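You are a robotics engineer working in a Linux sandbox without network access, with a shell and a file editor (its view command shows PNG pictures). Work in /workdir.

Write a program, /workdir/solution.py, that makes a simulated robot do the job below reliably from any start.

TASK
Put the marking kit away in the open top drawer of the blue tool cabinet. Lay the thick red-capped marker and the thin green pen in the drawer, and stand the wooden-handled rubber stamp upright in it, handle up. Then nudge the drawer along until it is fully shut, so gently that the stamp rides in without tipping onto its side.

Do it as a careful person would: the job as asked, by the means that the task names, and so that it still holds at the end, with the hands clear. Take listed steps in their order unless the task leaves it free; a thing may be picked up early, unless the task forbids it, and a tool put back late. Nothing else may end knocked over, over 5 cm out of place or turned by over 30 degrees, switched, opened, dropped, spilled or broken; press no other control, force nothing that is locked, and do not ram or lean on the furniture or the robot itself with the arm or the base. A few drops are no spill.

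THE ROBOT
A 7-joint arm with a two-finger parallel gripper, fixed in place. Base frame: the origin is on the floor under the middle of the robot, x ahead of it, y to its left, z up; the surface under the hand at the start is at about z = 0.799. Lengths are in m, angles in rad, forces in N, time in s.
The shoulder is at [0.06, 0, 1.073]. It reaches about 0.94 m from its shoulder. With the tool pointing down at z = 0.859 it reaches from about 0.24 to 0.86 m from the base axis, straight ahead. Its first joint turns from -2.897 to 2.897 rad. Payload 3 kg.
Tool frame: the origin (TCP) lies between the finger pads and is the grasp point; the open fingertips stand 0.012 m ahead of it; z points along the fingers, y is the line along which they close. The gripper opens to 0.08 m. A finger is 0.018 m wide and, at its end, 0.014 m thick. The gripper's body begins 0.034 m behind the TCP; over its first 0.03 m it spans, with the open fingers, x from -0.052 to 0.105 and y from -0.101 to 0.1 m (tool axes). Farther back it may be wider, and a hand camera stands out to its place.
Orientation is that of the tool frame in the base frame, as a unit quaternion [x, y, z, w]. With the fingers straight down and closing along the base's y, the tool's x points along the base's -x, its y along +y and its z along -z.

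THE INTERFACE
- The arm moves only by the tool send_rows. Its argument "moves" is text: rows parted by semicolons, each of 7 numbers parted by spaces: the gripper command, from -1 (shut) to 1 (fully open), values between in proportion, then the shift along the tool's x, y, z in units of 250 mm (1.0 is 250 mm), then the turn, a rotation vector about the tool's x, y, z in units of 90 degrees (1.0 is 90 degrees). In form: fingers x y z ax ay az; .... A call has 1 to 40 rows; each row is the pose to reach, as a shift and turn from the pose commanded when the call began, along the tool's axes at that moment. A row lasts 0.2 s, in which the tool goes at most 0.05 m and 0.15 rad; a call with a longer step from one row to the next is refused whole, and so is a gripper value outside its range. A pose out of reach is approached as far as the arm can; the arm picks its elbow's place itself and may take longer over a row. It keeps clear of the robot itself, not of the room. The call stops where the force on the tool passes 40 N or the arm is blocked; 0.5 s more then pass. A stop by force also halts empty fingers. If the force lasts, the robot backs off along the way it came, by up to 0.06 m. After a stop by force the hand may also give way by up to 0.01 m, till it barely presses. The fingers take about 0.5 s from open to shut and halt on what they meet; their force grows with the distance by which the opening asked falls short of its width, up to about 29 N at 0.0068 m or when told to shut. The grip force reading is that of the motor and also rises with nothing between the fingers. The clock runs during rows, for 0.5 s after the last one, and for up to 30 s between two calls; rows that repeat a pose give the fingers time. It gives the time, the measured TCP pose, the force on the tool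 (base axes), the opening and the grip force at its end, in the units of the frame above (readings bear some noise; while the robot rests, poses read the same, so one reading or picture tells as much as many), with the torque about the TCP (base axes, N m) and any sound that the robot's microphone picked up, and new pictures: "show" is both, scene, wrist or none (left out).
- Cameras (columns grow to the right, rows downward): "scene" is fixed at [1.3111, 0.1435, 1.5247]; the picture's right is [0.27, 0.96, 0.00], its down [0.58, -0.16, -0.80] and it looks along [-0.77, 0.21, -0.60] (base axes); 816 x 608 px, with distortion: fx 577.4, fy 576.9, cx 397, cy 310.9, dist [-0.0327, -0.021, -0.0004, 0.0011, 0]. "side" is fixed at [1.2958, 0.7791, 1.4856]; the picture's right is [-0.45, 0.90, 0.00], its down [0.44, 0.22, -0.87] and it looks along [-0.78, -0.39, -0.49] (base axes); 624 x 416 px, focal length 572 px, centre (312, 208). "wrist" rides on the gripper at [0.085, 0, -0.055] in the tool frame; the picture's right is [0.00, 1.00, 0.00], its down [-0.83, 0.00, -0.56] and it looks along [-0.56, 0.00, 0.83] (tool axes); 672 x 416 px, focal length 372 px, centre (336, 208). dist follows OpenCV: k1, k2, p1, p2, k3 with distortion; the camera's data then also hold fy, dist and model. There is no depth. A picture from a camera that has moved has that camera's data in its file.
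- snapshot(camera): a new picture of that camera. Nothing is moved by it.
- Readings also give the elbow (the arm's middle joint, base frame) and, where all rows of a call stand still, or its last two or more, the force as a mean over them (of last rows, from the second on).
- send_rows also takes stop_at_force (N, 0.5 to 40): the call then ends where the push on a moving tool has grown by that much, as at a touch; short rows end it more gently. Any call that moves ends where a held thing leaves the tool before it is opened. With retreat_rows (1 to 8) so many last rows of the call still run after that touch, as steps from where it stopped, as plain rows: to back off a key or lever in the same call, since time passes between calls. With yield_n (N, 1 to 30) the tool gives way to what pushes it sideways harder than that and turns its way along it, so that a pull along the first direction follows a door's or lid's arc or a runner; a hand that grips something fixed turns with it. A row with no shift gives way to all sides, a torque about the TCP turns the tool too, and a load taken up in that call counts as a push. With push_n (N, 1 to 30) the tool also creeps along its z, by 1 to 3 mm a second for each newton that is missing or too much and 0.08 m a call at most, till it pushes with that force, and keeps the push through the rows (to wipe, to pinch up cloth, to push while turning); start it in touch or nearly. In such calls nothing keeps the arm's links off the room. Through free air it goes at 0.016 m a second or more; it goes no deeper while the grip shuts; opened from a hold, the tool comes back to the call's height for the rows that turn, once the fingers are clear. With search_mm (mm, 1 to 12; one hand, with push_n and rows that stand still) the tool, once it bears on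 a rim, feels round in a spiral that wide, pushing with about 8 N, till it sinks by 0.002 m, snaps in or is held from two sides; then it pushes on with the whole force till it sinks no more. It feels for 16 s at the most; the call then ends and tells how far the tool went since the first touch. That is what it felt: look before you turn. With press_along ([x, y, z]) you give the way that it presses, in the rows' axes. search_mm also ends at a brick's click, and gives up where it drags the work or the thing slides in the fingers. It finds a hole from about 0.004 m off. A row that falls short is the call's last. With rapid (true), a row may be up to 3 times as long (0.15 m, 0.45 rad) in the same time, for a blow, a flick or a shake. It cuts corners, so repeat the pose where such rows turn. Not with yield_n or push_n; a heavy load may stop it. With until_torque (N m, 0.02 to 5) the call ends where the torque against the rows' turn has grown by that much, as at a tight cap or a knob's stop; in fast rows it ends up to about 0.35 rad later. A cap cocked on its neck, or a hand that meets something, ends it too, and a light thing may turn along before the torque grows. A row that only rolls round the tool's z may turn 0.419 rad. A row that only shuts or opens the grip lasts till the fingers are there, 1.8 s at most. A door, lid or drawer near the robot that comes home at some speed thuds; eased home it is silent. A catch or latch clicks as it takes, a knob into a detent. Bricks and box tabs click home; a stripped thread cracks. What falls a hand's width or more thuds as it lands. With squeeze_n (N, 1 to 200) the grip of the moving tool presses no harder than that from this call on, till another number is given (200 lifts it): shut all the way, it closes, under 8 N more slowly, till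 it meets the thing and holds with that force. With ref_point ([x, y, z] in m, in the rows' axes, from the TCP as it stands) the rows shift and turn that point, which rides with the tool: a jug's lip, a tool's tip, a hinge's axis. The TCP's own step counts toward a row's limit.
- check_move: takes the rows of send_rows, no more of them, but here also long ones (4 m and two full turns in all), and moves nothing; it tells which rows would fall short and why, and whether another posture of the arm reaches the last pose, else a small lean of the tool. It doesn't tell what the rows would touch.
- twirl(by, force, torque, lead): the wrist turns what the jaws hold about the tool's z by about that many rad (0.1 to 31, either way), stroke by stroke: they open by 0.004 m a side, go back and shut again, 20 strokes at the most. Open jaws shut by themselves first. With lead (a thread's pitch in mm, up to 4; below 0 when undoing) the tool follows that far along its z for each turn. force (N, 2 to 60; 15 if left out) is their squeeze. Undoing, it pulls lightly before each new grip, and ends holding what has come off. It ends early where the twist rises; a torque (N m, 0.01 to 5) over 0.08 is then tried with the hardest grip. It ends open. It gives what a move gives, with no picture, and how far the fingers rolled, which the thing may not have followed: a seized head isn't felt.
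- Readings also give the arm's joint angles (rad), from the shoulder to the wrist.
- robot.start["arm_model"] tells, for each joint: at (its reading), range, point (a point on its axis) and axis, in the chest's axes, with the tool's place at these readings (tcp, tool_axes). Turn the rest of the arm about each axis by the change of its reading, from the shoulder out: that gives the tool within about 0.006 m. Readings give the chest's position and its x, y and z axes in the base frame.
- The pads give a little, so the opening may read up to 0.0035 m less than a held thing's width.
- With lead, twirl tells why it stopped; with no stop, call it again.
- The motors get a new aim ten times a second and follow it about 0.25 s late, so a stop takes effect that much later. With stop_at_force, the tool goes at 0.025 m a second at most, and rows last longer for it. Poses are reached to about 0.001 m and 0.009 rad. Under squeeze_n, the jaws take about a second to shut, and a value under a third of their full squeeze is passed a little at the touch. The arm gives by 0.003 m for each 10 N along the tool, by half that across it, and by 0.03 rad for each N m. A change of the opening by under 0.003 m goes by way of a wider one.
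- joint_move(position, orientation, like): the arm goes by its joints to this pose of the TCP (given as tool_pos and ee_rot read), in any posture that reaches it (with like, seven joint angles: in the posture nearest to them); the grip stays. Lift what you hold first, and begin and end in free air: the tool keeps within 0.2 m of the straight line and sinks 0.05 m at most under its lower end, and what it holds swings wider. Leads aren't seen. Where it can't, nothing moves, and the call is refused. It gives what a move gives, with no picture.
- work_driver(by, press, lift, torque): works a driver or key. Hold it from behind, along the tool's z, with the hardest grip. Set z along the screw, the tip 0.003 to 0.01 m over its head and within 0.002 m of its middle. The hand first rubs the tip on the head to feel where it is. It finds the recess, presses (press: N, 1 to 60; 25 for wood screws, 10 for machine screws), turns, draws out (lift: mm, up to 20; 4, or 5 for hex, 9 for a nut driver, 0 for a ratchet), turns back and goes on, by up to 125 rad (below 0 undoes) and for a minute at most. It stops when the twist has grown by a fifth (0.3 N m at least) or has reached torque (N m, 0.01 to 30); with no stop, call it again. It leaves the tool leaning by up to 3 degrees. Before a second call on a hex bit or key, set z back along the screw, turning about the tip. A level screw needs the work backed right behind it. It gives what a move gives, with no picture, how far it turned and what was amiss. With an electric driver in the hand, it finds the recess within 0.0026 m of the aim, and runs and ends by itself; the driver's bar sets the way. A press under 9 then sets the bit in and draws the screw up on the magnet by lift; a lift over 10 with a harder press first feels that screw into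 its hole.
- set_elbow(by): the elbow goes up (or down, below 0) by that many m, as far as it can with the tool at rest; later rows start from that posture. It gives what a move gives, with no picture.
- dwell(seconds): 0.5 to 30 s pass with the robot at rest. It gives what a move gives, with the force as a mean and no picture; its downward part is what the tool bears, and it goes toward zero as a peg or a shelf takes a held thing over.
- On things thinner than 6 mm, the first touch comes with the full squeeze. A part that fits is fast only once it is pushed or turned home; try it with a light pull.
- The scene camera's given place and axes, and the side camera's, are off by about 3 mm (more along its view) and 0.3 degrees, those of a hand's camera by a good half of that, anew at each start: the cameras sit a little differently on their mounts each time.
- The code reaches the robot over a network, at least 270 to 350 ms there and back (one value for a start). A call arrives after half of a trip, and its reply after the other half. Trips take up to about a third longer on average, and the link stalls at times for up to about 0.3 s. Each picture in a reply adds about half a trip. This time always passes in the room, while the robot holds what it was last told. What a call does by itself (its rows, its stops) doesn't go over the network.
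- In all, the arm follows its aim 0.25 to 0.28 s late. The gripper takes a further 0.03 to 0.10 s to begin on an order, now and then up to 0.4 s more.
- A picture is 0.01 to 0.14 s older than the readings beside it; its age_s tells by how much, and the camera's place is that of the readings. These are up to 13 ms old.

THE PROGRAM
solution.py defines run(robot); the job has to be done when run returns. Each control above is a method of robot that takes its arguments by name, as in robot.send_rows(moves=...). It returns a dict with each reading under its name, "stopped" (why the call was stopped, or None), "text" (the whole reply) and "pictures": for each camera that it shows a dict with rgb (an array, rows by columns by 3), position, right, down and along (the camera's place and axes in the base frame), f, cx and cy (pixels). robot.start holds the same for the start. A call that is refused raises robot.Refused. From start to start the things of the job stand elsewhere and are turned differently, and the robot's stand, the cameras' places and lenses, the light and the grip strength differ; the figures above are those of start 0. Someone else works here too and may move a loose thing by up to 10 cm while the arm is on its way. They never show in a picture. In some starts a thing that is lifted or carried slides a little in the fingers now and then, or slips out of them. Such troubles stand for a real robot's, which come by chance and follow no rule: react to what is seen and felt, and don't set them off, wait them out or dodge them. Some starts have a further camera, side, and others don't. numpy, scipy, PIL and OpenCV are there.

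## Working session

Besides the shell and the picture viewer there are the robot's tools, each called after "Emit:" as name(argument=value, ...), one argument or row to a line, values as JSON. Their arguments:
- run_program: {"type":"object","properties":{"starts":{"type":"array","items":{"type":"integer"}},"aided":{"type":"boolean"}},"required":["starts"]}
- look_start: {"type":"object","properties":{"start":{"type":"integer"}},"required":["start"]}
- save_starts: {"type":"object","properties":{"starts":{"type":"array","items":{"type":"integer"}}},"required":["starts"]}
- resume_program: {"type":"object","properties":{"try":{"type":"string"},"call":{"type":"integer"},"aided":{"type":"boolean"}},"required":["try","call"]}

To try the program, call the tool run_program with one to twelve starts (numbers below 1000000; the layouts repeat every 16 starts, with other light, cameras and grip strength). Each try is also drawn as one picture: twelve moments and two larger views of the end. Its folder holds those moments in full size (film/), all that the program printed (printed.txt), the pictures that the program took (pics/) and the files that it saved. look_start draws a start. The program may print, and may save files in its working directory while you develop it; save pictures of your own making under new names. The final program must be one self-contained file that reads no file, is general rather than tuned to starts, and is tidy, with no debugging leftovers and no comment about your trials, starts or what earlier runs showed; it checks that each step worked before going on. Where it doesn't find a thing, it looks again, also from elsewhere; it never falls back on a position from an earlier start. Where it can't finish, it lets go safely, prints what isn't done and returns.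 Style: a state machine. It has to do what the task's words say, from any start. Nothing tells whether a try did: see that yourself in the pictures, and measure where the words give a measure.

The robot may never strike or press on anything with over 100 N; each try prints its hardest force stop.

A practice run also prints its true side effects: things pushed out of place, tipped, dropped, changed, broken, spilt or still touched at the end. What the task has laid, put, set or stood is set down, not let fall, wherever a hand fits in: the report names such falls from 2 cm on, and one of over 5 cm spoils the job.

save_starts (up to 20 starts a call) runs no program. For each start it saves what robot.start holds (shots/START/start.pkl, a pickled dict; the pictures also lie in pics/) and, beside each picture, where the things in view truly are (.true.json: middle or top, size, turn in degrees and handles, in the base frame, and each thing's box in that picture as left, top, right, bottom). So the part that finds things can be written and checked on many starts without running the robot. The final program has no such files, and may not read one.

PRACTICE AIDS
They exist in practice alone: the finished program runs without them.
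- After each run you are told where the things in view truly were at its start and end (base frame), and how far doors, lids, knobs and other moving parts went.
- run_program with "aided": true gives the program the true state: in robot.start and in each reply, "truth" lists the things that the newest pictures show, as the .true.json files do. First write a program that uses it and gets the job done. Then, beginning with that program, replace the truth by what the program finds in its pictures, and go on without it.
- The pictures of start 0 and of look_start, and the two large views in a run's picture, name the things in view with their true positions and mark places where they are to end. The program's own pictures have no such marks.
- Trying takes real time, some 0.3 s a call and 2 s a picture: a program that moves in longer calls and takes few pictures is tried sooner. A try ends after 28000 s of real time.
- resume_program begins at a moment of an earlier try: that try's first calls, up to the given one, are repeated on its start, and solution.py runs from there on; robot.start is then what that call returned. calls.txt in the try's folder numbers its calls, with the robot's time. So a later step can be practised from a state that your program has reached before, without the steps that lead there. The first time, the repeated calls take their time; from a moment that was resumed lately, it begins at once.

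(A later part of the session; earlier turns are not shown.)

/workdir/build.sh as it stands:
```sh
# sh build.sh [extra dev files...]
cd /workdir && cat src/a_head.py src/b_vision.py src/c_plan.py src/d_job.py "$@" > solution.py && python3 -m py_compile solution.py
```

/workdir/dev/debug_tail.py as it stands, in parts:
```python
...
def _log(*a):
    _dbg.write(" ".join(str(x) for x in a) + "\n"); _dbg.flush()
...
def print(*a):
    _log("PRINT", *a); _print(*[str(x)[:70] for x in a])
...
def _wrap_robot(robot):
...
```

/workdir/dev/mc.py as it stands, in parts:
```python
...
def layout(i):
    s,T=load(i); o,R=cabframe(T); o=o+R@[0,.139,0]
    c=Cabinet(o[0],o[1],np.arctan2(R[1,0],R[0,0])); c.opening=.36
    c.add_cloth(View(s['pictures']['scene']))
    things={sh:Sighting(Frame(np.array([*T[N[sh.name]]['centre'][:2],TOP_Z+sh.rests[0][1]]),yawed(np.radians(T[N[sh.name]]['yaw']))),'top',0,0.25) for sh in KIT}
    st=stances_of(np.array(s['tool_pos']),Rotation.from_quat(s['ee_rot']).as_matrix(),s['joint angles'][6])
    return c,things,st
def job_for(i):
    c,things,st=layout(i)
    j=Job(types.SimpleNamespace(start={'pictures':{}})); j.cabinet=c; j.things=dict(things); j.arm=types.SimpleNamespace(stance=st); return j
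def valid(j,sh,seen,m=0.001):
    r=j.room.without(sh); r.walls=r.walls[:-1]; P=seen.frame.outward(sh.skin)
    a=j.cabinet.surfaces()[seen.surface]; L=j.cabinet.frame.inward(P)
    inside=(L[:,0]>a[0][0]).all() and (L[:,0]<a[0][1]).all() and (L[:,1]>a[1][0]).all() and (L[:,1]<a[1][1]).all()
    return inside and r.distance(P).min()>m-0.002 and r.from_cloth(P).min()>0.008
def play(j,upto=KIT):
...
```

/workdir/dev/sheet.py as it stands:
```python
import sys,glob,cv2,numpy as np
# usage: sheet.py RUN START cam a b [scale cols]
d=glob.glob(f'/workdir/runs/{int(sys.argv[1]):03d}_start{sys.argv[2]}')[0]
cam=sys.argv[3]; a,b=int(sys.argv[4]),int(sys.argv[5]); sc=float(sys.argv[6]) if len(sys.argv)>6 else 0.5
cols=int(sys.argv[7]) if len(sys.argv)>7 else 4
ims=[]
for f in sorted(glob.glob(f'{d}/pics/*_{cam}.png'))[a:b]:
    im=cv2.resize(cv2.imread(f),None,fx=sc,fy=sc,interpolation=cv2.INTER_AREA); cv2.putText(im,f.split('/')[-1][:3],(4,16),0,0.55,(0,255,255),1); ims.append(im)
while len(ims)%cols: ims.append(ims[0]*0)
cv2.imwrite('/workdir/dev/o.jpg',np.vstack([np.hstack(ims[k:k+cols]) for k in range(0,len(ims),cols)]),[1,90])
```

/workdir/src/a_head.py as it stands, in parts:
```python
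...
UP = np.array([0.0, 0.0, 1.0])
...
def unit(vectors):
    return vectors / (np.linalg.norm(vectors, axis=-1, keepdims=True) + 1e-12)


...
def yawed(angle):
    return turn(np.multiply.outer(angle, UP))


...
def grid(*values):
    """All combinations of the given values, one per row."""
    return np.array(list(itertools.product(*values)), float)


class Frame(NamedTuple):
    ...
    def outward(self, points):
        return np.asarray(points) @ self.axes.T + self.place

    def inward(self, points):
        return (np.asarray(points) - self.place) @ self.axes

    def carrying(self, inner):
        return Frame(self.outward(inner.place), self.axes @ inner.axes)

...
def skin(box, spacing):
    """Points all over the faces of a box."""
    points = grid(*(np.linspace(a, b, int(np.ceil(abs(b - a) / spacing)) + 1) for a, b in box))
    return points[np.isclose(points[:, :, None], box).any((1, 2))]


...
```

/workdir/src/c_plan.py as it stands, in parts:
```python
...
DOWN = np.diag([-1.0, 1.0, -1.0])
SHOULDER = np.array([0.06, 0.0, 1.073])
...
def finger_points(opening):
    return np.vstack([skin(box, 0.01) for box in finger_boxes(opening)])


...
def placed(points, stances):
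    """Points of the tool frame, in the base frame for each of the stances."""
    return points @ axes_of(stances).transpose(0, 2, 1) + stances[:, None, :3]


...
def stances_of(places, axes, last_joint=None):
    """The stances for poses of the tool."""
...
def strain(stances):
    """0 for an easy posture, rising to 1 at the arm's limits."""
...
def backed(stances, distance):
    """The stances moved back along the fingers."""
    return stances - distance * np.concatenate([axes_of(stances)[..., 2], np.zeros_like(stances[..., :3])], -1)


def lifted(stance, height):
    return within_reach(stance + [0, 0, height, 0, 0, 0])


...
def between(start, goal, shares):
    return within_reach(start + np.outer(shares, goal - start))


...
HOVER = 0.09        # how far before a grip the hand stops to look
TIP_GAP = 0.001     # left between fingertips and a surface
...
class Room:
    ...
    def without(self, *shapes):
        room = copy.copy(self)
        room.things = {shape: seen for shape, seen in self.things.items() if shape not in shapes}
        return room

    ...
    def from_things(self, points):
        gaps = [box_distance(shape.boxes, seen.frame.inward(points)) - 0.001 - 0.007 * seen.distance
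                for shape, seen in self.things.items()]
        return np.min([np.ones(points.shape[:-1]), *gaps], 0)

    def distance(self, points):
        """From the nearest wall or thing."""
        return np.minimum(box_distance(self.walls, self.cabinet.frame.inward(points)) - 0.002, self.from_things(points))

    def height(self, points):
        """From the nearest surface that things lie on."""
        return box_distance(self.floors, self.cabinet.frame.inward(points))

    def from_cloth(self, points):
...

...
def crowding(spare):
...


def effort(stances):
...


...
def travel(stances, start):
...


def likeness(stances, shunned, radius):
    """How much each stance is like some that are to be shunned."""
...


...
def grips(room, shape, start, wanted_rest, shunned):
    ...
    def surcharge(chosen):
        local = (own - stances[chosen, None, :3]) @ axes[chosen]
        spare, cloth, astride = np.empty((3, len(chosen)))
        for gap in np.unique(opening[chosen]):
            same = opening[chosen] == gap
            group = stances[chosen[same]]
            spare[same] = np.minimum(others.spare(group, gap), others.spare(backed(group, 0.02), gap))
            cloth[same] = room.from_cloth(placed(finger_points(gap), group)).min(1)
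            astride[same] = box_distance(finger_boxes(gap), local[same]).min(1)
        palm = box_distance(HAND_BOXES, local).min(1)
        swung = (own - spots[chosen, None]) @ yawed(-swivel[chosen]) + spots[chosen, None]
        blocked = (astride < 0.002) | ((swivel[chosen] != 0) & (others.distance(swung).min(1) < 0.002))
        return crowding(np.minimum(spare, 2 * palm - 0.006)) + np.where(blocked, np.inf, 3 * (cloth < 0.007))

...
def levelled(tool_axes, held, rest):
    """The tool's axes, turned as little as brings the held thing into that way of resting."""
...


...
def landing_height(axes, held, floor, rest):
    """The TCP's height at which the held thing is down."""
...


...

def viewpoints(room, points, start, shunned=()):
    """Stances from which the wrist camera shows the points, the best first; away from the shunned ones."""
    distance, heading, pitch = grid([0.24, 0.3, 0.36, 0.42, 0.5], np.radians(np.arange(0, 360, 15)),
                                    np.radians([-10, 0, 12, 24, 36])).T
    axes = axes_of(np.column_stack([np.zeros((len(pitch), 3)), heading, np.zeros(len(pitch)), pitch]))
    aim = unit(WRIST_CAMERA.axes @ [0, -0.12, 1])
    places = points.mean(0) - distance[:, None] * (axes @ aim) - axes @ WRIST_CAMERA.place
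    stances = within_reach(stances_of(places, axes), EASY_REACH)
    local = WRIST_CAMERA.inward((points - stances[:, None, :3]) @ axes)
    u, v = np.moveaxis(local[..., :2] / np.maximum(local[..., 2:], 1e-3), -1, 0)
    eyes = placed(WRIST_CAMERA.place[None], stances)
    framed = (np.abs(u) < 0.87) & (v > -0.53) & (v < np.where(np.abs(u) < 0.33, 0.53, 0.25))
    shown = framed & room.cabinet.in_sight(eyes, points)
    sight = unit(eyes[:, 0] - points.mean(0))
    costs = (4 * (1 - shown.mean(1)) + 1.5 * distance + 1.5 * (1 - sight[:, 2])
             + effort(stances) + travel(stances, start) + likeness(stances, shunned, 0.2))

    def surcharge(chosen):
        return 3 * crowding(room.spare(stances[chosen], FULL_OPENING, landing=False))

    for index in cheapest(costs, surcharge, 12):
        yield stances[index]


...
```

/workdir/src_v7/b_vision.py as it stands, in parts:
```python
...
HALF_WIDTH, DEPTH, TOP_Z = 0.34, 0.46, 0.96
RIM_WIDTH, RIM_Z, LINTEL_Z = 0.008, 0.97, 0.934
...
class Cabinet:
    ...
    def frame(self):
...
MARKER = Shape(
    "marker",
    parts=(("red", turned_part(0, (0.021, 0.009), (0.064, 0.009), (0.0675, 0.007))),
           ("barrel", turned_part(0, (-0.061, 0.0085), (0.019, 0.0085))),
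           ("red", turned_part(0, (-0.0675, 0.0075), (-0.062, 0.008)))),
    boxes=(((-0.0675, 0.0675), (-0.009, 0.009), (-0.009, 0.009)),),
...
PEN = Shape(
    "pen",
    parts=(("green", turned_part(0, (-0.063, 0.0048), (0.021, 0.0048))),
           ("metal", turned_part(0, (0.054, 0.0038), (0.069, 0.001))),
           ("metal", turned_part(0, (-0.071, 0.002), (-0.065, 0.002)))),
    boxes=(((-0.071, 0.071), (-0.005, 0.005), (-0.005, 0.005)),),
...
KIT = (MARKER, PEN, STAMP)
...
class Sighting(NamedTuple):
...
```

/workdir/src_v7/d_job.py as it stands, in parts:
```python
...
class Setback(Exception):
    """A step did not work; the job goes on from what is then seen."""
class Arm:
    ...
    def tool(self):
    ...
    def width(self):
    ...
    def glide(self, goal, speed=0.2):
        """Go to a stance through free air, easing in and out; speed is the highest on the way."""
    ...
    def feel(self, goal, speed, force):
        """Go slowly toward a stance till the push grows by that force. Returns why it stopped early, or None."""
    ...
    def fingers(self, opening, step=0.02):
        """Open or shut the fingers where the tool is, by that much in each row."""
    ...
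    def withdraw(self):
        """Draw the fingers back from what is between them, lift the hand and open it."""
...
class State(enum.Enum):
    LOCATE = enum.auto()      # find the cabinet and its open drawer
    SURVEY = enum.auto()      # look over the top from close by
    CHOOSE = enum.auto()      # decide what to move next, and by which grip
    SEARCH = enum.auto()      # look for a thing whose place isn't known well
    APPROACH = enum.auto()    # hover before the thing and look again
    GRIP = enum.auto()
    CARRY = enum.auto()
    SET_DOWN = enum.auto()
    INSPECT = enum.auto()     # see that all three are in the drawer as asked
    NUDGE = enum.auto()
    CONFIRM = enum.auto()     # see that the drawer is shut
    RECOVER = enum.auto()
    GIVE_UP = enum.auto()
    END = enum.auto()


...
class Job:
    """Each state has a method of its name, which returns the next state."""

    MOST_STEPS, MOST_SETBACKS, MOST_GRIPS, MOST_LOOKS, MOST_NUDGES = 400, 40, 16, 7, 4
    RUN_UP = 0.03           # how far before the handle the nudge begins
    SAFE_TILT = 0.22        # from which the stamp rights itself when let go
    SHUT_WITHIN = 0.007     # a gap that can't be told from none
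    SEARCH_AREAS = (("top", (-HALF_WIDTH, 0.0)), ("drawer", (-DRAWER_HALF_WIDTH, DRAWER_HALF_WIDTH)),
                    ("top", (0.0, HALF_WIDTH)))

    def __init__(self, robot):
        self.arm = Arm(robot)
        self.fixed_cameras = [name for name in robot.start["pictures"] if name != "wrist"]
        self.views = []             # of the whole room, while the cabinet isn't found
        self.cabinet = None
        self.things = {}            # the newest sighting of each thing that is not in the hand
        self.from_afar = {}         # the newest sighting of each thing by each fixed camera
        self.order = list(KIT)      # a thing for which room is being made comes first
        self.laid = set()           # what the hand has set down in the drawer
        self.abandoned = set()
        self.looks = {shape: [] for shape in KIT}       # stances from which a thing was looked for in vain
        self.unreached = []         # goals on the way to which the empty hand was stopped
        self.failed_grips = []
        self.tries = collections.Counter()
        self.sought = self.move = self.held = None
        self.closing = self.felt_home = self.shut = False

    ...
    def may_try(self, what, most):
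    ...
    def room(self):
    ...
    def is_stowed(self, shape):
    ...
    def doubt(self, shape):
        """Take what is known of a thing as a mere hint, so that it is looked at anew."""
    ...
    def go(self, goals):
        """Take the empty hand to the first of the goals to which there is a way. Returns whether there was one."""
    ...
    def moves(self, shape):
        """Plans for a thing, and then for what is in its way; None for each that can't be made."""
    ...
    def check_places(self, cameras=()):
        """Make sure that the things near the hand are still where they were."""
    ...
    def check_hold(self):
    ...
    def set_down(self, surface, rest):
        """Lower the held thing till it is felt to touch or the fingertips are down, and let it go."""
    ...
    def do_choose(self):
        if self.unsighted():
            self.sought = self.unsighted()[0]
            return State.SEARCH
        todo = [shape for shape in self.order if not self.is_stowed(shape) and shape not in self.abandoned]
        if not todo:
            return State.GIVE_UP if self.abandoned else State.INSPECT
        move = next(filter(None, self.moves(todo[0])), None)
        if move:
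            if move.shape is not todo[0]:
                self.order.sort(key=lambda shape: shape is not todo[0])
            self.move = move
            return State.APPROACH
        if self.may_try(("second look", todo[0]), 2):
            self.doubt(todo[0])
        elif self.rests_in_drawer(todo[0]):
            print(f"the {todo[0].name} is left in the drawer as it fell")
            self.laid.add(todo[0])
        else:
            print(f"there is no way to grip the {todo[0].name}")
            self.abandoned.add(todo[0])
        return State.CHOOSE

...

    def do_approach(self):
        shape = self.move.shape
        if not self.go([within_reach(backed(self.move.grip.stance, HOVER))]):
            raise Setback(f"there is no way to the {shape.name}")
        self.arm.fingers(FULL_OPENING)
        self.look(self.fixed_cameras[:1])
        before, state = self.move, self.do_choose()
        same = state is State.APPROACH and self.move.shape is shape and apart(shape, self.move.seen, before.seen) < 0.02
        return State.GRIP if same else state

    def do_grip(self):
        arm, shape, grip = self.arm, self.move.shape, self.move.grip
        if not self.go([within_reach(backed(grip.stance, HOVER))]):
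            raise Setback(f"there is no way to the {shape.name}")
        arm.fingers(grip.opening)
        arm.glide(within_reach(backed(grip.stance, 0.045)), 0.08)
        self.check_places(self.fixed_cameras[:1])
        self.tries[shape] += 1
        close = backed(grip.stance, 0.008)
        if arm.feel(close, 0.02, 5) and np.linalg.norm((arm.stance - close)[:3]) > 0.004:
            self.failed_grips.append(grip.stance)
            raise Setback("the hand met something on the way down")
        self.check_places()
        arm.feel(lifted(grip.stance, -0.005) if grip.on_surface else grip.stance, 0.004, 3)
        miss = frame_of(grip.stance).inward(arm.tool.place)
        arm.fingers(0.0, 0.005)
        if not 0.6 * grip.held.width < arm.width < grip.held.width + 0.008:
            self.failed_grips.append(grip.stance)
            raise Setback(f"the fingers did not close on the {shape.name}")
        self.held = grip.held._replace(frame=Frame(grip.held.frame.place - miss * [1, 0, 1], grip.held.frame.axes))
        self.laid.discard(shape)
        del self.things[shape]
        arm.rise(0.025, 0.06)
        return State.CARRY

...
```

```bash
cd /workdir && python3 - <<'E'
import glob,re,collections,numpy as np
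W=collections.defaultdict(list);Z=[]
for f in sorted(glob.glob('runs/0[12]*/debug.txt')):
    L=open(f).read().split('\n')
    for i,l in enumerate(L):
        if l.startswith('GRIP') and i+1<len(L) and L[i+1].startswith('   grip'):
            name=l.split()[2].split('>')[0]
            st=[float(x) for x in re.findall(r'\[([^\]]*)\]',L[i+1])[0].split()]
            for j in range(i+2,len(L)):
                if L[j].startswith('   send'):
                    mm=re.search(r'\[([^\]]*)\] \[[^\]]*\] (0\.\d+) ([\d.]+) \[',L[j])
                    if mm and float(mm.group(3))>8 and float(mm.group(2))>0.003:
                        W[name].append(float(mm.group(2)))
                        if name=='pen' and abs(st[5])<0.01 and abs(st[4])<0.01: Z.append(float(mm.group(1).split(',')[2]))
                        break
                elif not L[j].startswith('   '): break
for k,v in W.items(): print(k,len(v),sorted(collections.Counter(np.round(np.array(v)*1000).astype(int).tolist()).items()))
Z=np.array(Z); print(np.percentile(Z[Z>0.9],[0,10,50,90,100]), np.percentile(Z[Z<0.9],[0,10,50,90,100]))
E
cat dev/tail_drop.py dev/tail_peek.py; cat dev/mc.py
```

```text
marker 99 [(15, 10), (16, 84), (18, 2), (19, 3)]
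pen 103 [(8, 7), (9, 75), (11, 19), (12, 1), (17, 1)]
stamp 159 [(13, 2), (14, 1), (16, 1), (17, 4), (18, 1), (24, 2), (25, 71), (26, 73), (30, 1), (62, 3)]
[0.9721 0.9723 0.9724 0.9726 0.9727] [0.8108  0.81082 0.8109  0.81098 0.811  ]


# ---- DEV ONLY: let the stamp fall once, to practise standing it up
_set_down = Job.do_set_down
def _drop(self):
    if self.held.shape is STAMP and self.move.destination.surface == "drawer" and self.may_try("devdrop", 1):
        rng = np.random.default_rng(int(abs(self.arm.robot.start["tool_pos"][0]) * 1e4))
        for _ in range(300):
            p = self.cabinet.frame.outward([rng.uniform(-.22, .22), rng.uniform(-.26, -.09), 0.93])
            g = self.arm.stance.copy(); g[:3] = p; g[3] += rng.uniform(-1, 1); g[5] += rng.choice([-1, 1]) * rng.uniform(.7, .95)
            if strain(g[None])[0] < 1 and self.room.spare(g[None], .06, self.held, False)[0] > .01:
                r = self.room.route(self.arm.stance, g, self.held.width, self.held)
                if r:
                    for s in r: self.arm.glide(s)
                    self.arm.fingers(.06)
                    raise Setback("DEV DROP")
    return _set_down(self)
Job.do_set_down = _drop


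def run(robot):
    arm = Arm(robot)
    cab = Cabinet(0.5, 0.388, 0.0); cab.opening = 0.36
    room = Room(cab, {})
    n = 0
    for target, back, pitch in ((0.80, 0.33, 0.0), (0.86, 0.28, 0.35), (0.88, 0.25, 0.6)):
        best = None
        for h in np.radians(np.arange(0, 360, 10)):
            axes = axes_of(np.array([0, 0, 0, h, 0, -pitch]))
            look = axes @ WRIST_CAMERA.axes[:, 2]
            if look[1] < 0.9 * np.linalg.norm(look[:2]): continue
            place = cab.frame.outward([0.0, 0.0, target]) - back * look - axes @ WRIST_CAMERA.place
            st = stances_of(place, axes)
            if strain(st[None])[0] < 1 and room.spare(st[None], 0.08, None, False)[0] > 0.008:
                r = room.route(arm.stance, st, 0.08)
                if r and (best is None or look[1] > best[0]): best = (look[1], r)
        print(target, best and np.round(best[1][-1], 2))
        if best:
            for s in best[1]: arm.glide(s)
            robot.snapshot(camera="wrist")
# usage: mc.py MODE seed count   (MODE: plain|moved|fallen|fallen2|fallentop|rodfall)
import sys,time,types; sys.path.insert(0,'/workdir/dev')
from lib import load, cabframe
exec(''.join(open(f'/workdir/src/{n}.py').read() for n in ['a_head','b_vision','c_plan','d_job']))
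np.set_printoptions(precision=2,suppress=True,linewidth=200)
N={'marker':'marker pen','pen':'pen','stamp':'rubber stamp'}
@functools.lru_cache(None)
def layout(i):
    s,T=load(i); o,R=cabframe(T); o=o+R@[0,.139,0]
    c=Cabinet(o[0],o[1],np.arctan2(R[1,0],R[0,0])); c.opening=.36
    c.add_cloth(View(s['pictures']['scene']))
    things={sh:Sighting(Frame(np.array([*T[N[sh.name]]['centre'][:2],TOP_Z+sh.rests[0][1]]),yawed(np.radians(T[N[sh.name]]['yaw']))),'top',0,0.25) for sh in KIT}
    st=stances_of(np.array(s['tool_pos']),Rotation.from_quat(s['ee_rot']).as_matrix(),s['joint angles'][6])
    return c,things,st
def job_for(i):
    c,things,st=layout(i)
    j=Job(types.SimpleNamespace(start={'pictures':{}})); j.cabinet=c; j.things=dict(things); j.arm=types.SimpleNamespace(stance=st); return j
def valid(j,sh,seen,m=0.001):
    r=j.room.without(sh); r.walls=r.walls[:-1]; P=seen.frame.outward(sh.skin)
    a=j.cabinet.surfaces()[seen.surface]; L=j.cabinet.frame.inward(P)
    inside=(L[:,0]>a[0][0]).all() and (L[:,0]<a[0][1]).all() and (L[:,1]>a[1][0]).all() and (L[:,1]<a[1][1]).all()
    return inside and r.distance(P).min()>m-0.002 and r.from_cloth(P).min()>0.008
def play(j,upto=KIT):
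    trace=[]
    for _ in range(8):
        todo=[s for s in j.order if s in upto and not j.is_stowed(s)]
        if not todo: return True,trace
        mv=next(filter(None,j.moves(todo[0])),None)
        if mv is None: return False,trace+['FAIL '+todo[0].name]
        if mv.shape is not todo[0]: j.order.sort(key=lambda s: s is not todo[0])
        j.tries[mv.shape]+=1; g=mv.grip; r=carry_route(j.room.without(mv.shape),g.held,lifted(g.stance,.025),mv.destination); l=r[-1]-[0,0,.02,0,0,0]
        fr=frame_of(l).carrying(g.held.frame); d=mv.destination
        rr=d.rest
        if rr==3:
            rr=0; ax=swing(fr.axes[:,2],UP)@fr.axes; fr=Frame(fr.outward([0,0,-.064])*[1,1,0]+UP*(j.cabinet.surfaces()[d.surface][2][0]+.064),ax)
        j.things[mv.shape]=Sighting(fr,d.surface,rr,.25); j.laid.discard(mv.shape)
        if d.surface=='drawer': j.laid.add(mv.shape)
        j.arm.stance=lifted(backed(l,.045),.06)
        trace.append(f"{mv.shape.name[0]}>{d.surface[0]}{d.rest}({np.degrees(g.stance[5]):.0f},{np.degrees(l[5]):.0f} @{j.cabinet.frame.inward(fr.place)[:2]} h{r[1][2]:.2f})")
    return False,trace+['LOOP']
def scenario(mode,k):
    rng=np.random.default_rng(k); i=k%16; j=job_for(i); sh=None
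    if mode=='moved':
        sh=KIT[rng.integers(3)]; base=j.things[sh]
        while True:
            a=rng.uniform(0,6.283); d=rng.uniform(.04,.1)
            seen=base._replace(frame=Frame(base.frame.place+[d*np.cos(a),d*np.sin(a),0],yawed(rng.normal(0,.1))@base.frame.axes))
            if valid(j,sh,seen,0.003): break
    elif mode!='plain':
        sh=STAMP if mode!='rodfall' else KIT[rng.integers(2)]
        play(j,KIT[:KIT.index(sh)]); rest={'under':1,'fallen':1,'fallen2':2,'fallentop':1,'rodfall':0,'stands':0}[mode]; surf='top' if mode=='fallentop' else 'drawer'
        while True:
            p=[rng.uniform(-.22,.1),rng.uniform(-.07,.05),DRAWER_Z] if mode=='under' else [rng.uniform(-.3,.3),rng.uniform(-.34,.05),DRAWER_Z] if surf=='drawer' else [rng.uniform(-.33,0),rng.uniform(0,.4),TOP_Z]
            seen=Sighting(Frame(j.cabinet.frame.outward(p)+sh.rests[rest][1]*UP,yawed(rng.uniform(0,6.283))@sh.rests[rest][0]),surf,rest,.25)
            if valid(j,sh,seen): break
    if sh: j.things[sh]=seen
    return j,sh
if __name__=='__main__':
    mode,seed,count=sys.argv[1],int(sys.argv[2]),int(sys.argv[3]); good=0; verbose=len(sys.argv)>4
    for k in range(seed,seed+count):
        j,sh=scenario(mode,k); info=''
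        if sh:
            f=j.things[sh].frame; v=j.cabinet.frame.axes.T@f.axes[:,2 if j.things[sh].rest else 0]
            info=f"{sh.name} {j.cabinet.frame.inward(f.place)[:2]} dir {np.degrees(np.arctan2(v[1],v[0])):.0f} r{np.linalg.norm(f.place[:2]-SHOULDER[:2]):.2f}"
        t=time.time(); ok,tr=play(j); good+=ok
        if verbose or not ok: print(k,info,' '.join(tr),f'{time.time()-t:.0f}s',flush=True)
    print(mode,good,'of',count)
```

```bash
cd /workdir && python3 - <<'E'
p='src/c_plan.py'; s=open(p).read()
old='''        spare, cloth, astride = np.empty((3, len(chosen)))
        for gap in np.unique(opening[chosen]):
            same = opening[chosen] == gap
            group = stances[chosen[same]]
            spare[same] = np.minimum(others.spare(group, gap), others.spare(backed(group, 0.02), gap))
'''
new='''        spare, cloth, astride = np.empty((3, len(chosen)))
        for gap in np.unique(opening[chosen]):
            same = opening[chosen] == gap
            group, shut = stances[chosen[same]], width[chosen[same]].min()
            closing = placed(np.vstack([finger_points(shut), finger_points((shut + gap) / 2)]), group)
            spare[same] = np.minimum.reduce([others.spare(group, gap), others.spare(backed(group, 0.02), gap),
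                                             others.distance(closing).min(1)])
'''
assert old in s; s=s.replace(old,new)
old='''def viewpoints(room, points, start, shunned=()):'''
new='''def shoves(room, shape, start, shunned=()):
    """Ways to swing a rod away from a rim that it lies along, the best first.

    The shut fingertips come down behind one of its ends, close up toward the rim, meet the end and push it on and
    aside. A way is given as the first stance and these three shifts."""
    seen, others, run_up, stroke = room.things[shape], room.without(shape), 0.008, 0.045
    end, side, quarter = grid([1, -1], [1, -1], range(4)).T
    on, aside = np.outer(end, seen.frame.axes[:, 0]), np.outer(side, seen.frame.axes[:, 1])
    depth, breadth = np.where(quarter % 2 == 0, [[0.009], [0.014]], [[0.014], [0.009]])[..., None]
    half_length = shape.skin[:, 0].max()
    shifts = np.stack([-(breadth + 0.002) * aside, (run_up + 0.002) * on, stroke * (on + aside)], 1)
    places = seen.frame.place - (half_length + run_up + depth) * on - shifts[:, 0]
    places[:, 2] = TOP_Z + 2 * TIP_GAP + 0.012
    heading = np.arctan2(on[:, 1], on[:, 0]) + quarter * np.pi / 2
    stances, shifts = stances_of(places, yawed(heading) @ DOWN), np.pad(shifts, ((0, 0), (0, 0), (0, 3)))
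    costs = travel(stances, start) + likeness(stances, shunned, 0.03)
    for index, (stance, (_, forward, slant)) in enumerate(zip(stances, shifts)):
        path = np.vstack([stance, between(stance + forward, stance + forward + slant, [0, 0.5, 1])])
        far_end = seen.frame.place + (half_length + stroke) * on[index]
        rod = np.linspace(path[-1, :3], far_end, 12)
        spare = min(others.spare(path, 0.0).min(), others.from_things(rod).min() - 0.01)
        costs[index] += (crowding(spare) + effort(path).max() + 3 * (room.from_cloth(rod).min() < 0.015)
                         + (np.inf if others.height(far_end)[0] > 0.012 else 0))
    return [(stances[index], shifts[index]) for index in np.argsort(costs) if np.isfinite(costs[index])]


def viewpoints(room, points, start, shunned=()):'''
assert old in s; s=s.replace(old,new)
open(p,'w').write(s)

p='src/d_job.py'; s=open(p).read()
old='''    APPROACH = enum.auto()    # hover before the thing and look again
'''
new='''    SHOVE = enum.auto()       # push a rod that can't be gripped away from the rim
'''+old
assert old in s; s=s.replace(old,new)
old='''        else:
            print(f"there is no way to grip the {todo[0].name}")
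'''
new='''        elif not todo[0].stands and self.may_try(("shove", todo[0]), self.MOST_SHOVES):
            self.sought = todo[0]
            return State.SHOVE
'''+old
assert old in s; s=s.replace(old,new)
old='''    def do_approach(self):'''
new='''    def do_shove(self):
        arm, shape = self.arm, self.sought
        for stance, shifts in shoves(self.room, shape, arm.stance, self.shoved):
            if self.go([lifted(stance, HOVER / 2)]):
                self.check_places(self.fixed_cameras[:1])
                self.shoved.append(stance)
                arm.fingers(0.0)
                arm.feel(stance, 0.015, 3)
                if arm.stance[2] > stance[2] + 0.002:
                    raise Setback("the hand met something on the way down")
                for shift, speed in zip(shifts, (0.004, 0.01, 0.015)):
                    arm.feel(arm.stance + shift, speed, 3)
                arm.glide(arm.stance - shifts[1], 0.05)
                arm.withdraw()
                self.doubt(shape)
                break
        return State.CHOOSE

'''+old
assert old in s; s=s.replace(old,new)
s=s.replace("MOST_STEPS, MOST_SETBACKS, MOST_GRIPS, MOST_LOOKS, MOST_NUDGES = 400, 40, 16, 7, 4","MOST_STEPS, MOST_SETBACKS, MOST_GRIPS, MOST_LOOKS, MOST_SHOVES, MOST_NUDGES = 400, 40, 16, 7, 6, 4")
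s=s.replace("        self.failed_grips = []\n","        self.failed_grips, self.shoved = [], []\n")
s=s.replace("< arm.width < grip.held.width + 0.008:","< arm.width < grip.held.width + 0.006:")
open(p,'w').write(s)
E
cat > dev/tail_resume.py <<'E'


# ---- DEV ONLY: begin from a resumed moment
def run(robot):
    start = dict(robot.start); start["pictures"] = {}
    for cam in ("scene", "wrist"):
        r = robot.snapshot(camera=cam); start["pictures"][cam] = r["pictures"][cam]
    w = _wrap_robot(robot); type(w).start = start
    job = Job(w); job.laid = {MARKER}
    job.run()
E
cat > dev/mc_rim.py <<'E'
import sys; sys.path.insert(0,'/workdir/dev')
from mc import *
seed,count=int(sys.argv[1]),int(sys.argv[2]); good=0
for k in range(seed,seed+count):
    rng=np.random.default_rng(k); j=job_for(k%16); sh=KIT[rng.integers(2)]
    play(j,KIT[:KIT.index(sh)]); r=sh.rests[0][1]
    while True:
        rim=rng.choice(['front','front','left','back']); ang=abs(rng.normal(0,.08))*rng.choice([-1,1]); gap=r+RIM_WIDTH+.071*abs(np.sin(ang))+rng.choice([0.0002,rng.uniform(0,.015)])
        x,y,h={'front':(rng.uniform(-.26,.05),gap,0),'left':(-HALF_WIDTH+gap,rng.uniform(.08,.38),np.pi/2),'back':(rng.uniform(-.26,0),DEPTH-gap,0)}[rim]
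        seen=Sighting(Frame(j.cabinet.frame.outward([x,y,TOP_Z+r]),yawed(j.cabinet.stand[2]+h+ang+np.pi*rng.integers(2))),'top',0,.25)
        if valid(j,sh,seen,-0.0005): break
    j.things[sh]=seen; t=time.time(); log=[]
    for n in range(4):
        mv=next(filter(None,j.moves(sh)),None)
        if mv: log.append(f'grip {mv.shape.name} {mv.grip.held.frame.place[0]:.3f} op {mv.grip.opening:.3f} {mv.grip.stance[4:]}'); good+=1; break
        ways=shoves(j.room,sh,j.arm.stance)
        if not ways: log.append('NO SHOVE'); break
        st,sf=ways[0]; on=unit(sf[1,:3]); aside=-unit(sf[0,:3]); c=j.things[sh].frame.place
        near=c-.07*on+sf[2,:3]; d=unit(on*np.sqrt(.14**2-.045**2)-.045*aside); sg=np.sign(on@j.things[sh].frame.axes[:,0])
        j.things[sh]=seen._replace(frame=Frame(near+.07*d,yawed(np.arctan2(sg*d[1],sg*d[0])))); log.append(f'shove({len(ways)}) {j.cabinet.frame.axes.T@aside}')
    print(k,sh.name,rim,f'{x:.3f} {y:.3f} a{ang:.2f} r{np.linalg.norm(seen.frame.place[:2]):.2f}',*log,f'{time.time()-t:.0f}s',flush=True)
print(good,'of',count)
E
sh build.sh dev/debug_tail.py dev/tail_resume.py; (OMP_NUM_THREADS=1 timeout 560 python3 dev/mc_rim.py 0 24 > dev/mc_a.txt 2>&1 &) ; sleep 45; cat dev/mc_a.txt
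```

```text
0 pen left -0.326 0.354 a-0.01 r0.82 shove(4) [ 1.   -0.01  0.  ] grip pen -0.040 op 0.022 [-0.   -0.29] 4s
1 marker left -0.318 0.207 a-0.07 r0.69 shove(6) [ 1.   -0.07  0.  ] grip marker 0.045 op 0.039 [-0.  0.] 7s
2 pen front -0.074 0.017 a-0.04 r0.60 shove(5) [0.04 1.   0.  ] grip pen 0.042 op 0.032 [-0.  0.] 11s
3 pen front -0.231 0.036 a-0.20 r0.66 grip pen 0.047 op 0.022 [-0.   -0.15] 0s
4 pen back -0.052 0.445 a0.01 r0.95 NO SHOVE 1s
5 pen back -0.154 0.435 a-0.11 r1.14 NO SHOVE 0s
6 marker left -0.313 0.270 a0.14 r0.82 NO SHOVE 3s
7 pen left -0.322 0.342 a0.02 r0.85 NO SHOVE 5s
8 pen front 0.010 0.021 a-0.11 r0.65 shove(3) [0.11 0.99 0.  ] grip pen -0.023 op 0.022 [-0.    0.29] 12s
9 marker back -0.036 0.430 a-0.02 r0.99 NO SHOVE 0s
```

Emit:
resume_program(
  try="023_start612009",
  call=63,
  aided=true,
)

```text
start 612009: the program ran to its end; ended at 354 s after 78 calls; force stops 0; side effects: none; picture: runs/024_start612009/film.png
truly, at the start (base frame, m): marker pen middle [0.284, 0.753, 0.969], turned -84.0 degrees; top tool cabinet drawer inside top [0.4, 0.349, 0.799], turned 0.0 degrees; pen middle [0.334, 0.518, 0.965], turned -165.0 degrees; rubber stamp middle [0.247, 0.894, 0.999], turned -36.0 degrees; top tool cabinet drawer middle [0.4, 0.249, 0.841], slid to 0.36 (shut 0.0, open 0.375)
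truly, at the end (base frame, m): marker pen middle [0.55, 0.737, 0.808], turned -90.0 degrees; pen middle [0.252, 0.736, 0.804], turned 90.0 degrees; rubber stamp middle [0.403, 0.676, 0.838], turned 91.0 degrees; top tool cabinet drawer middle [0.4, 0.609, 0.841], slid to -0.0 (shut 0.0, open 0.375); polishing cloth middle [0.43, 0.72, 0.961]; lab beaker middle [0.691, 0.61, 1.007], turned 90.0 degrees; measuring jug middle [0.61, 0.8, 1.032], turned 90.0 degrees; second tool cabinet drawer middle [0.4, 0.609, 0.694], slid to 0.0 (shut 0.0, open 0.375)
truly, parts that move: top tool cabinet drawer slides from 0 (shut) to 375 (open) mm: 360 at the start, -0 to 360 on the way, -0 at the end; second tool cabinet drawer slides from 0 (shut) to 375 (open) mm: 0 at the start, 0 to 0 on the way, 0 at the end; third tool cabinet drawer slides from 0 (shut) to 375 (open) mm: 0 at the start, 0 to 0 on the way, 0 at the end
The kit is put away and the drawer is shut.
```

```bash
cd /workdir && cut -c1-175 runs/024_start612009/debug.txt | sed -e 's/\[[-0-9., ]*\] {/{/' | head -64; cat dev/mc_a.txt | tail -15; python3 dev/sheet.py 24 612009 wrist 0 12
```

```text
LOCATE #0 
SURVEY #0 
   send #1 149.4 23 [0.2669, 0.5719, 1.2311] [-0.1, -0.2, -0.3] 0.0799 0.0 {} None
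   send #2 154.8 23 [0.1641, 0.611, 1.3598] [-0.7, 0.4, -0.3] 0.0799 0.0 {} None
   sees marker True drawer 0 [0.5543 0.3766 0.808 ] -91 0.79 [0.9 1. ] err 4mm tilt 0
   sees pen True top 0 [0.3383 0.5234 0.965 ] -164 0.52 [0.8 1. ] err 4mm tilt 36
   sees stamp True top 0 [0.2488 0.8919 1.024 ] 145 0.54 [0.96 1.  ] err 3mm tilt 0
   cabinet [0.4022 0.4872 0.0023] None 1727
CHOOSE #3 
SEARCH #3 marker
   send #4 161.2 22 [0.5461, 0.3345, 1.0663] [0.4, 0.2, 0.1] 0.0799 0.1 {} None
   send #5 163.1 5 [0.5442, 0.3322, 0.9683] [-0.8, 0.3, 0.3] 0.0799 0.1 {} None
   sees marker True drawer 0 [0.552  0.3771 0.808 ] -90 0.24 [0.95 1.  ] err 2mm tilt 0
   sees pen False top 0 [0.3383 0.5234 0.965 ] -164 0.52 [0. 0.] err 4mm tilt 36
   sees stamp False top 0 [0.2488 0.8919 1.024 ] 145 0.54 [0. 0.] err 3mm tilt 0
   cabinet [0.4022 0.4872 0.0023] None 1727
CHOOSE #7 
APPROACH #7 pen>drawer0
   send #8 167.4 6 [0.5445, 0.3312, 1.0983] [0.2, 0.7, 0.3] 0.0799 0.0 {} None
   send #9 170.4 11 [0.3751, 0.5339, 1.1009] [-0.7, -0.3, -0.8] 0.0799 0.1 {} None
   send #10 171.9 3 [0.3711, 0.5337, 1.0621] [1.2, 0.2, 0.0] 0.0799 0.0 {} None
   sees marker False drawer 0 [0.552  0.3771 0.808 ] -90 0.24 [0. 0.] err 2mm tilt 0
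   sees pen True top 0 [0.3358 0.5248 0.965 ] -164 0.18 [0.8 1. ] err 3mm tilt 36
   sees stamp False top 0 [0.2488 0.8919 1.024 ] 145 0.54 [0. 0.] err 3mm tilt 0
   cabinet [4.019e-01 4.880e-01 3.000e-04] None 1737
CHOOSE #12 
GRIP #12 pen>drawer0
   grip [ 0.369  0.534  0.974  3.421 -0.     0.145] 0.022 [-0.036 -0.     0.004]
   send #13 175.6 3 [0.3579, 0.5308, 1.0641] [-0.8, -0.4, -0.5] 0.0799 0.2 {} None
   send #14 176.9 2 [0.3563, 0.5305, 1.0632] [-0.1, 0.1, -0.2] 0.0799 0.1 {} None
   send #15 178.8 3 [0.3564, 0.5305, 1.0633] [-0.2, 0.4, -0.1] 0.0219 0.0 {} None
   send #16 180.9 6 [0.3631, 0.5324, 1.0182] [0.0, 0.3, -0.7] 0.0219 0.1 {} None
   sees marker False drawer 0 [0.552  0.3771 0.808 ] -90 0.24 [0. 0.] err 2mm tilt 0
   sees pen True top 0 [0.3359 0.5245 0.965 ] -163 0.15 [0.78 1.  ] err 3mm tilt 36
   sees stamp False top 0 [0.2488 0.8919 1.024 ] 145 0.54 [0. 0.] err 3mm tilt 0
   cabinet [0.4019 0.4883 0.0007] None 1734
   send #19 185.7 10 [0.3678, 0.5343, 0.9821] [-0.8, -0.7, -0.3] 0.0219 0.1 {'stop_at_force': 5} None
   sees marker False drawer 0 [0.552  0.3771 0.808 ] -90 0.24 [0. 0.] err 2mm tilt 0
   sees pen True top 0 [0.3359 0.5245 0.965 ] -163 0.15 [0.76 0.85] err 3mm tilt 36
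   sees stamp False top 0 [0.2488 0.8919 1.024 ] 145 0.54 [0. 0.] err 3mm tilt 0
   cabinet [0.402  0.4884 0.0008] None 1738
   send #21 190.2 17 [0.3685, 0.5332, 0.9734] [0.0, 0.0, 0.5] 0.0219 0.1 {'stop_at_force': 3} stopped in row 15: the force on
   send #22 192.5 5 [0.3683, 0.5334, 0.9734] [-0.7, 0.5, -0.1] 0.0087 28.2 {} None
   send #23 194.4 5 [0.3686, 0.5342, 0.9989] [-0.8, -1.0, 0.1] 0.0087 28.1 {} None
CARRY #23 pen>drawer0
   send #24 195.7 2 [0.368, 0.5339, 1.014] [-0.2, 0.6, -1.1] 0.0087 27.6 {} None
   send #25 202.8 31 [0.2527, 0.3429, 1.0159] [0.3, 0.1, 0.8] 0.0087 28.6 {} None
   send #26 205.8 11 [0.2523, 0.3443, 0.8336] [-0.5, 0.3, 0.4] 0.0087 27.8 {} None
SET_DOWN #26 pen>drawer0
   send #27 211.7 25 [0.2515, 0.3442, 0.8146] [-0.9, 0.2, 0.1] 0.0087 27.8 {'stop_at_force': 3} None
   send #28 213.8 5 [0.2516, 0.3443, 0.8147] [0.0, -0.2, -0.2] 0.0283 0.1 {} None
   send #29 216.2 7 [0.2519, 0.3515, 0.8599] [0.3, -0.6, -0.1] 0.0283 0.0 {} None
   send #30 218.3 6 [0.2518, 0.3513, 0.9191] [0.0, 0.3, -0.2] 0.0283 0.0 {} None
   send #31 220.0 3 [0.2519, 0.3513, 0.9191] [0.5, 0.5, -0.1] 0.0798 0.0 {} None
   sees marker False drawer 0 [0.552  0.3771 0.808 ] -90 0.24 [0. 0.] err 2mm tilt 0
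   sees pen True drawer 0 [0.2513 0.376  0.804 ] 90 0.2 [0.79 1.  ] err 1mm tilt 36
   sees stamp False top 0 [0.2488 0.8919 1.024 ] 145 0.54 [0. 0.] err 3mm tilt 0
   cabinet [0.402  0.4884 0.0008] None 1738
CHOOSE #32 
APPROACH #32 stamp>drawer0
   send #33 223.1 7 [0.252, 0.351, 1.0654] [0.7, -0.2, 0.3] 0.0798 0.1 {} None
   send #34 228.4 22 [0.2376, 0.5922, 1.0715] [0.4, 0.0, 0.1] 0.0798 0.0 {} None
   send #35 233.7 22 [0.2201, 0.8306, 1.0792] [0.3, 0.4, -1.1] 0.0798 0.0 {} None
   sees marker False drawer 0 [0.552  0.3771 0.808 ] -90 0.24 [0. 0.] err 2mm tilt 0
10 pen back -0.081 0.441 a0.06 r0.96 NO SHOVE 0s
11 marker front -0.214 0.025 a0.11 r0.69 shove(3) [-0.11  0.99  0.  ] grip marker 0.046 op 0.039 [-0.    0.15] 8s
12 pen front -0.152 0.019 a-0.08 r0.61 shove(6) [0.08 1.   0.  ] grip pen 0.042 op 0.032 [-0.  0.] 11s
13 pen back -0.100 0.426 a-0.25 r0.97 NO SHOVE 0s
14 marker back -0.062 0.425 a-0.08 r1.06 NO SHOVE 0s
15 pen left -0.322 0.124 a-0.06 r0.81 shove(3) [ 1.   -0.06  0.  ] grip pen -0.047 op 0.032 [-0.   -0.15] 4s
16 pen left -0.323 0.086 a0.05 r0.57 NO SHOVE 9s
17 pen back -0.149 0.440 a-0.03 r0.96 NO SHOVE 0s
18 pen front 0.041 0.020 a0.09 r0.67 shove(3) [-0.09  1.    0.  ] grip pen 0.000 op 0.022 [-0.    0.15] 11s
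19 pen front -0.164 0.019 a-0.08 r0.68 shove(6) [0.08 1.   0.  ] grip pen 0.047 op 0.032 [-0.    0.15] 11s
20 pen front -0.133 0.020 a0.10 r0.55 shove(6) [-0.1  1.   0. ] grip pen 0.047 op 0.032 [-0.    0.15] 11s
21 marker back -0.150 0.433 a-0.12 r1.14 NO SHOVE 0s
22 pen front -0.118 0.020 a0.10 r0.65 shove(6) [-0.1  1.   0. ] grip pen 0.042 op 0.032 [-0.    0.15] 11s
23 marker left -0.322 0.336 a-0.02 r0.84 NO SHOVE 4s
12 of 24
```

View /workdir/dev/o.jpg

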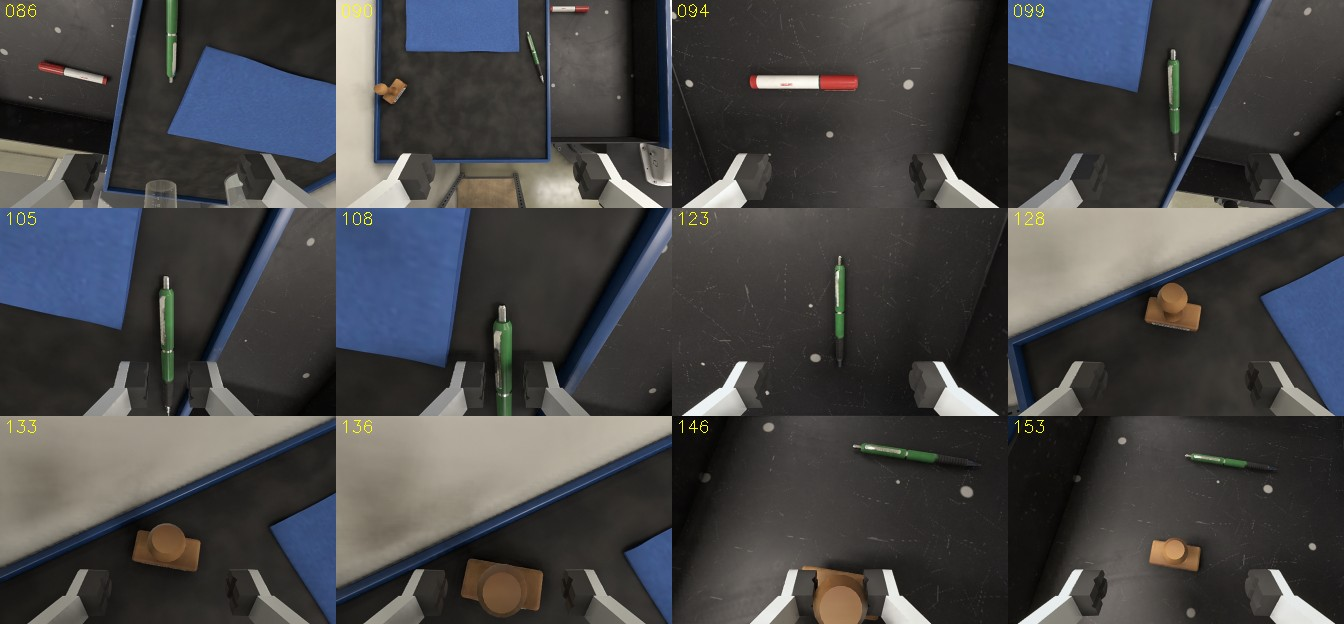

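```bash
cd /workdir && python3 - <<'E'
import sys; sys.path.insert(0,'/workdir/dev')
from mc import *
for i in range(16):
    c,things,st=layout(i)
    out=f"{i:2d} cab {c.stand[0]:.2f} {c.stand[1]:.2f} {np.degrees(c.stand[2]):4.0f} "
    for sh in KIT:
        f=things[sh].frame; l=c.frame.inward(f.place); v=c.frame.axes.T@f.axes[:,0]
        out+=f"| {sh.name[0]} {l[0]:5.2f} {l[1]:5.2f} a{np.degrees(np.arctan2(v[1],v[0]))%180:4.0f} r{np.linalg.norm(f.place[:2]-SHOULDER[:2]):.2f} "
    print(out)
E
cat > dev/tail_rim.py <<'E'


# ---- DEV ONLY: lay a rod tight along a rim once, to practise getting it away
_carry = Job.do_carry
def _to_rim(self):
    rng = np.random.default_rng(int(abs(self.arm.robot.start["tool_pos"][0]) * 1e4) + int(self.arm.robot.start["pictures"]["scene"]["rgb"].sum()) % 1000)
    victim = (MARKER, PEN, PEN)[rng.integers(3)]
    if not (self.held.shape is victim and self.may_try("devrim", 1)):
        return _carry(self)
    arm, cab, held = self.arm, self.cabinet, self.held
    r = victim.rests[0].height
    for _ in range(3000):
        gap = RIM_WIDTH + 0.05
        if rng.uniform() < 0.7: p, h, n = [rng.uniform(-.24, 0.0), gap], 0, np.array([0, 1., 0])
        else: p, h, n = [-HALF_WIDTH + gap, rng.uniform(.11, .2)], np.pi / 2, np.array([1., 0, 0])
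        fr = cab.frame.carrying(Frame(np.array([*p, TOP_Z + r + 0.001]), yawed(h + np.pi * rng.integers(2))))
        n = cab.frame.axes @ n
        lev = levelled(arm.tool.axes, held, 0); d = lev @ held.frame.axes[:, 0]
        axes = yawed(np.arctan2(fr.axes[1, 0], fr.axes[0, 0]) - np.arctan2(d[1], d[0])) @ lev
        g = stances_of(fr.place - axes @ held.frame.place, axes); g[2] = landing_height(axes, held, TOP_Z, 0)
        push = stances_of(np.append(fr.place[:2] + 0.03 * n[:2], TOP_Z + 0.014), yawed(np.arctan2(n[1], n[0]) + np.pi * rng.integers(2)) @ DOWN)
        pts = np.vstack([fr.outward(victim.skin), push[None, :3] - 0.01 * UP])
        if (max(strain(np.array([g, push]))) < 1 and self.room.spare(g[None], .04, held)[0] > .01 and self.room.spare(push[None], 0.0)[0] > .01
                and self.room.from_things(pts).min() > 0.04 and self.room.from_cloth(pts).min() > 0.02):
            route = self.room.route(arm.stance, lifted(g, 0.02), held.width, held)
            if route: break
    else:
        _log("DEV no place"); return _carry(self)
    for s in route:
        arm.glide(s); self.check_hold()
    self.set_down("top", 0)
    arm.fingers(0.0)
    self.go([lifted(push, 0.04)]); arm.glide(push, 0.05)
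    arm.feel(push - np.append(0.09 * n, [0, 0, 0]), 0.012, 2)
    arm.glide(arm.stance + np.append(0.01 * n, [0, 0, 0]), 0.02)
    arm.withdraw(); self.doubt(victim); self.tries[victim] = 0
    _log("DEV RIM", victim.name, np.round(p, 3))
    return State.CHOOSE
Job.do_carry = _to_rim
_ch = Job.do_choose
def _ch2(self):
    if self.tries["devrim"] and self.is_stowed(PEN): return State.END
    return _ch(self)
Job.do_choose = _ch2
E
sh build.sh dev/debug_tail.py dev/tail_rim.py
```

```text
 0 cab 0.55 0.44    0 | m -0.12  0.28 a 115 r0.81 | p -0.28  0.27 a  78 r0.74 | s -0.12  0.16 a 108 r0.71 
 1 cab 0.44 -0.55  -90 | m -0.14  0.37 a  68 r0.85 | p -0.17  0.14 a  19 r0.64 | s -0.11  0.22 a 151 r0.74 
 2 cab 0.40 0.49    0 | m -0.11  0.13 a  75 r0.66 | p -0.31  0.14 a  96 r0.63 | s -0.11  0.36 a  89 r0.88 
 3 cab 0.55 0.54    0 | m -0.14  0.15 a 169 r0.77 | p -0.27  0.08 a  96 r0.66 | s -0.28  0.18 a   0 r0.75 
 4 cab 0.63 -0.08  -45 | m -0.12  0.29 a 106 r0.72 | p -0.17  0.16 a 158 r0.58 | s -0.29  0.16 a 101 r0.53 
 5 cab 0.73 0.24  -45 | m -0.11  0.18 a  81 r0.85 | p -0.26  0.20 a 108 r0.84 | s -0.13  0.07 a  10 r0.74 
 6 cab 0.45 0.54    0 | m -0.25  0.10 a 108 r0.65 | p -0.27  0.28 a  88 r0.82 | s -0.21  0.33 a   3 r0.89 
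 7 cab 0.49 -0.50  -90 | m -0.23  0.29 a  14 r0.77 | p -0.26  0.10 a  88 r0.58 | s -0.28  0.41 a 161 r0.87 
 8 cab 0.50 0.39    0 | m -0.15  0.22 a  17 r0.67 | p -0.25  0.16 a  94 r0.58 | s -0.18  0.40 a 178 r0.83 
 9 cab 0.40 0.49    0 | m -0.12  0.27 a  96 r0.79 | p -0.07  0.03 a  15 r0.59 | s -0.15  0.41 a 144 r0.91 
10 cab 0.65 0.34    0 | m -0.13  0.23 a   2 r0.73 | p -0.27  0.10 a  55 r0.54 | s -0.16  0.37 a  31 r0.83 
11 cab 0.73 0.17  -45 | m -0.23  0.08 a 102 r0.69 | p -0.29  0.13 a 104 r0.73 | s -0.11  0.22 a   7 r0.86 
12 cab 0.70 -0.15  -45 | m -0.11  0.21 a 104 r0.71 | p -0.24  0.09 a  25 r0.54 | s -0.28  0.41 a 149 r0.80 
13 cab 0.44 -0.55  -90 | m -0.12  0.09 a 112 r0.63 | p -0.24  0.11 a  68 r0.58 | s -0.29  0.41 a  52 r0.83 
14 cab 0.60 0.49    0 | m -0.11  0.31 a  76 r0.90 | p -0.13  0.05 a   4 r0.67 | s -0.19  0.23 a  13 r0.80 
15 cab 0.35 0.69    0 | m -0.12  0.06 a 148 r0.77 | p -0.22  0.09 a  90 r0.78 | s -0.23  0.21 a  54 r0.90 
```

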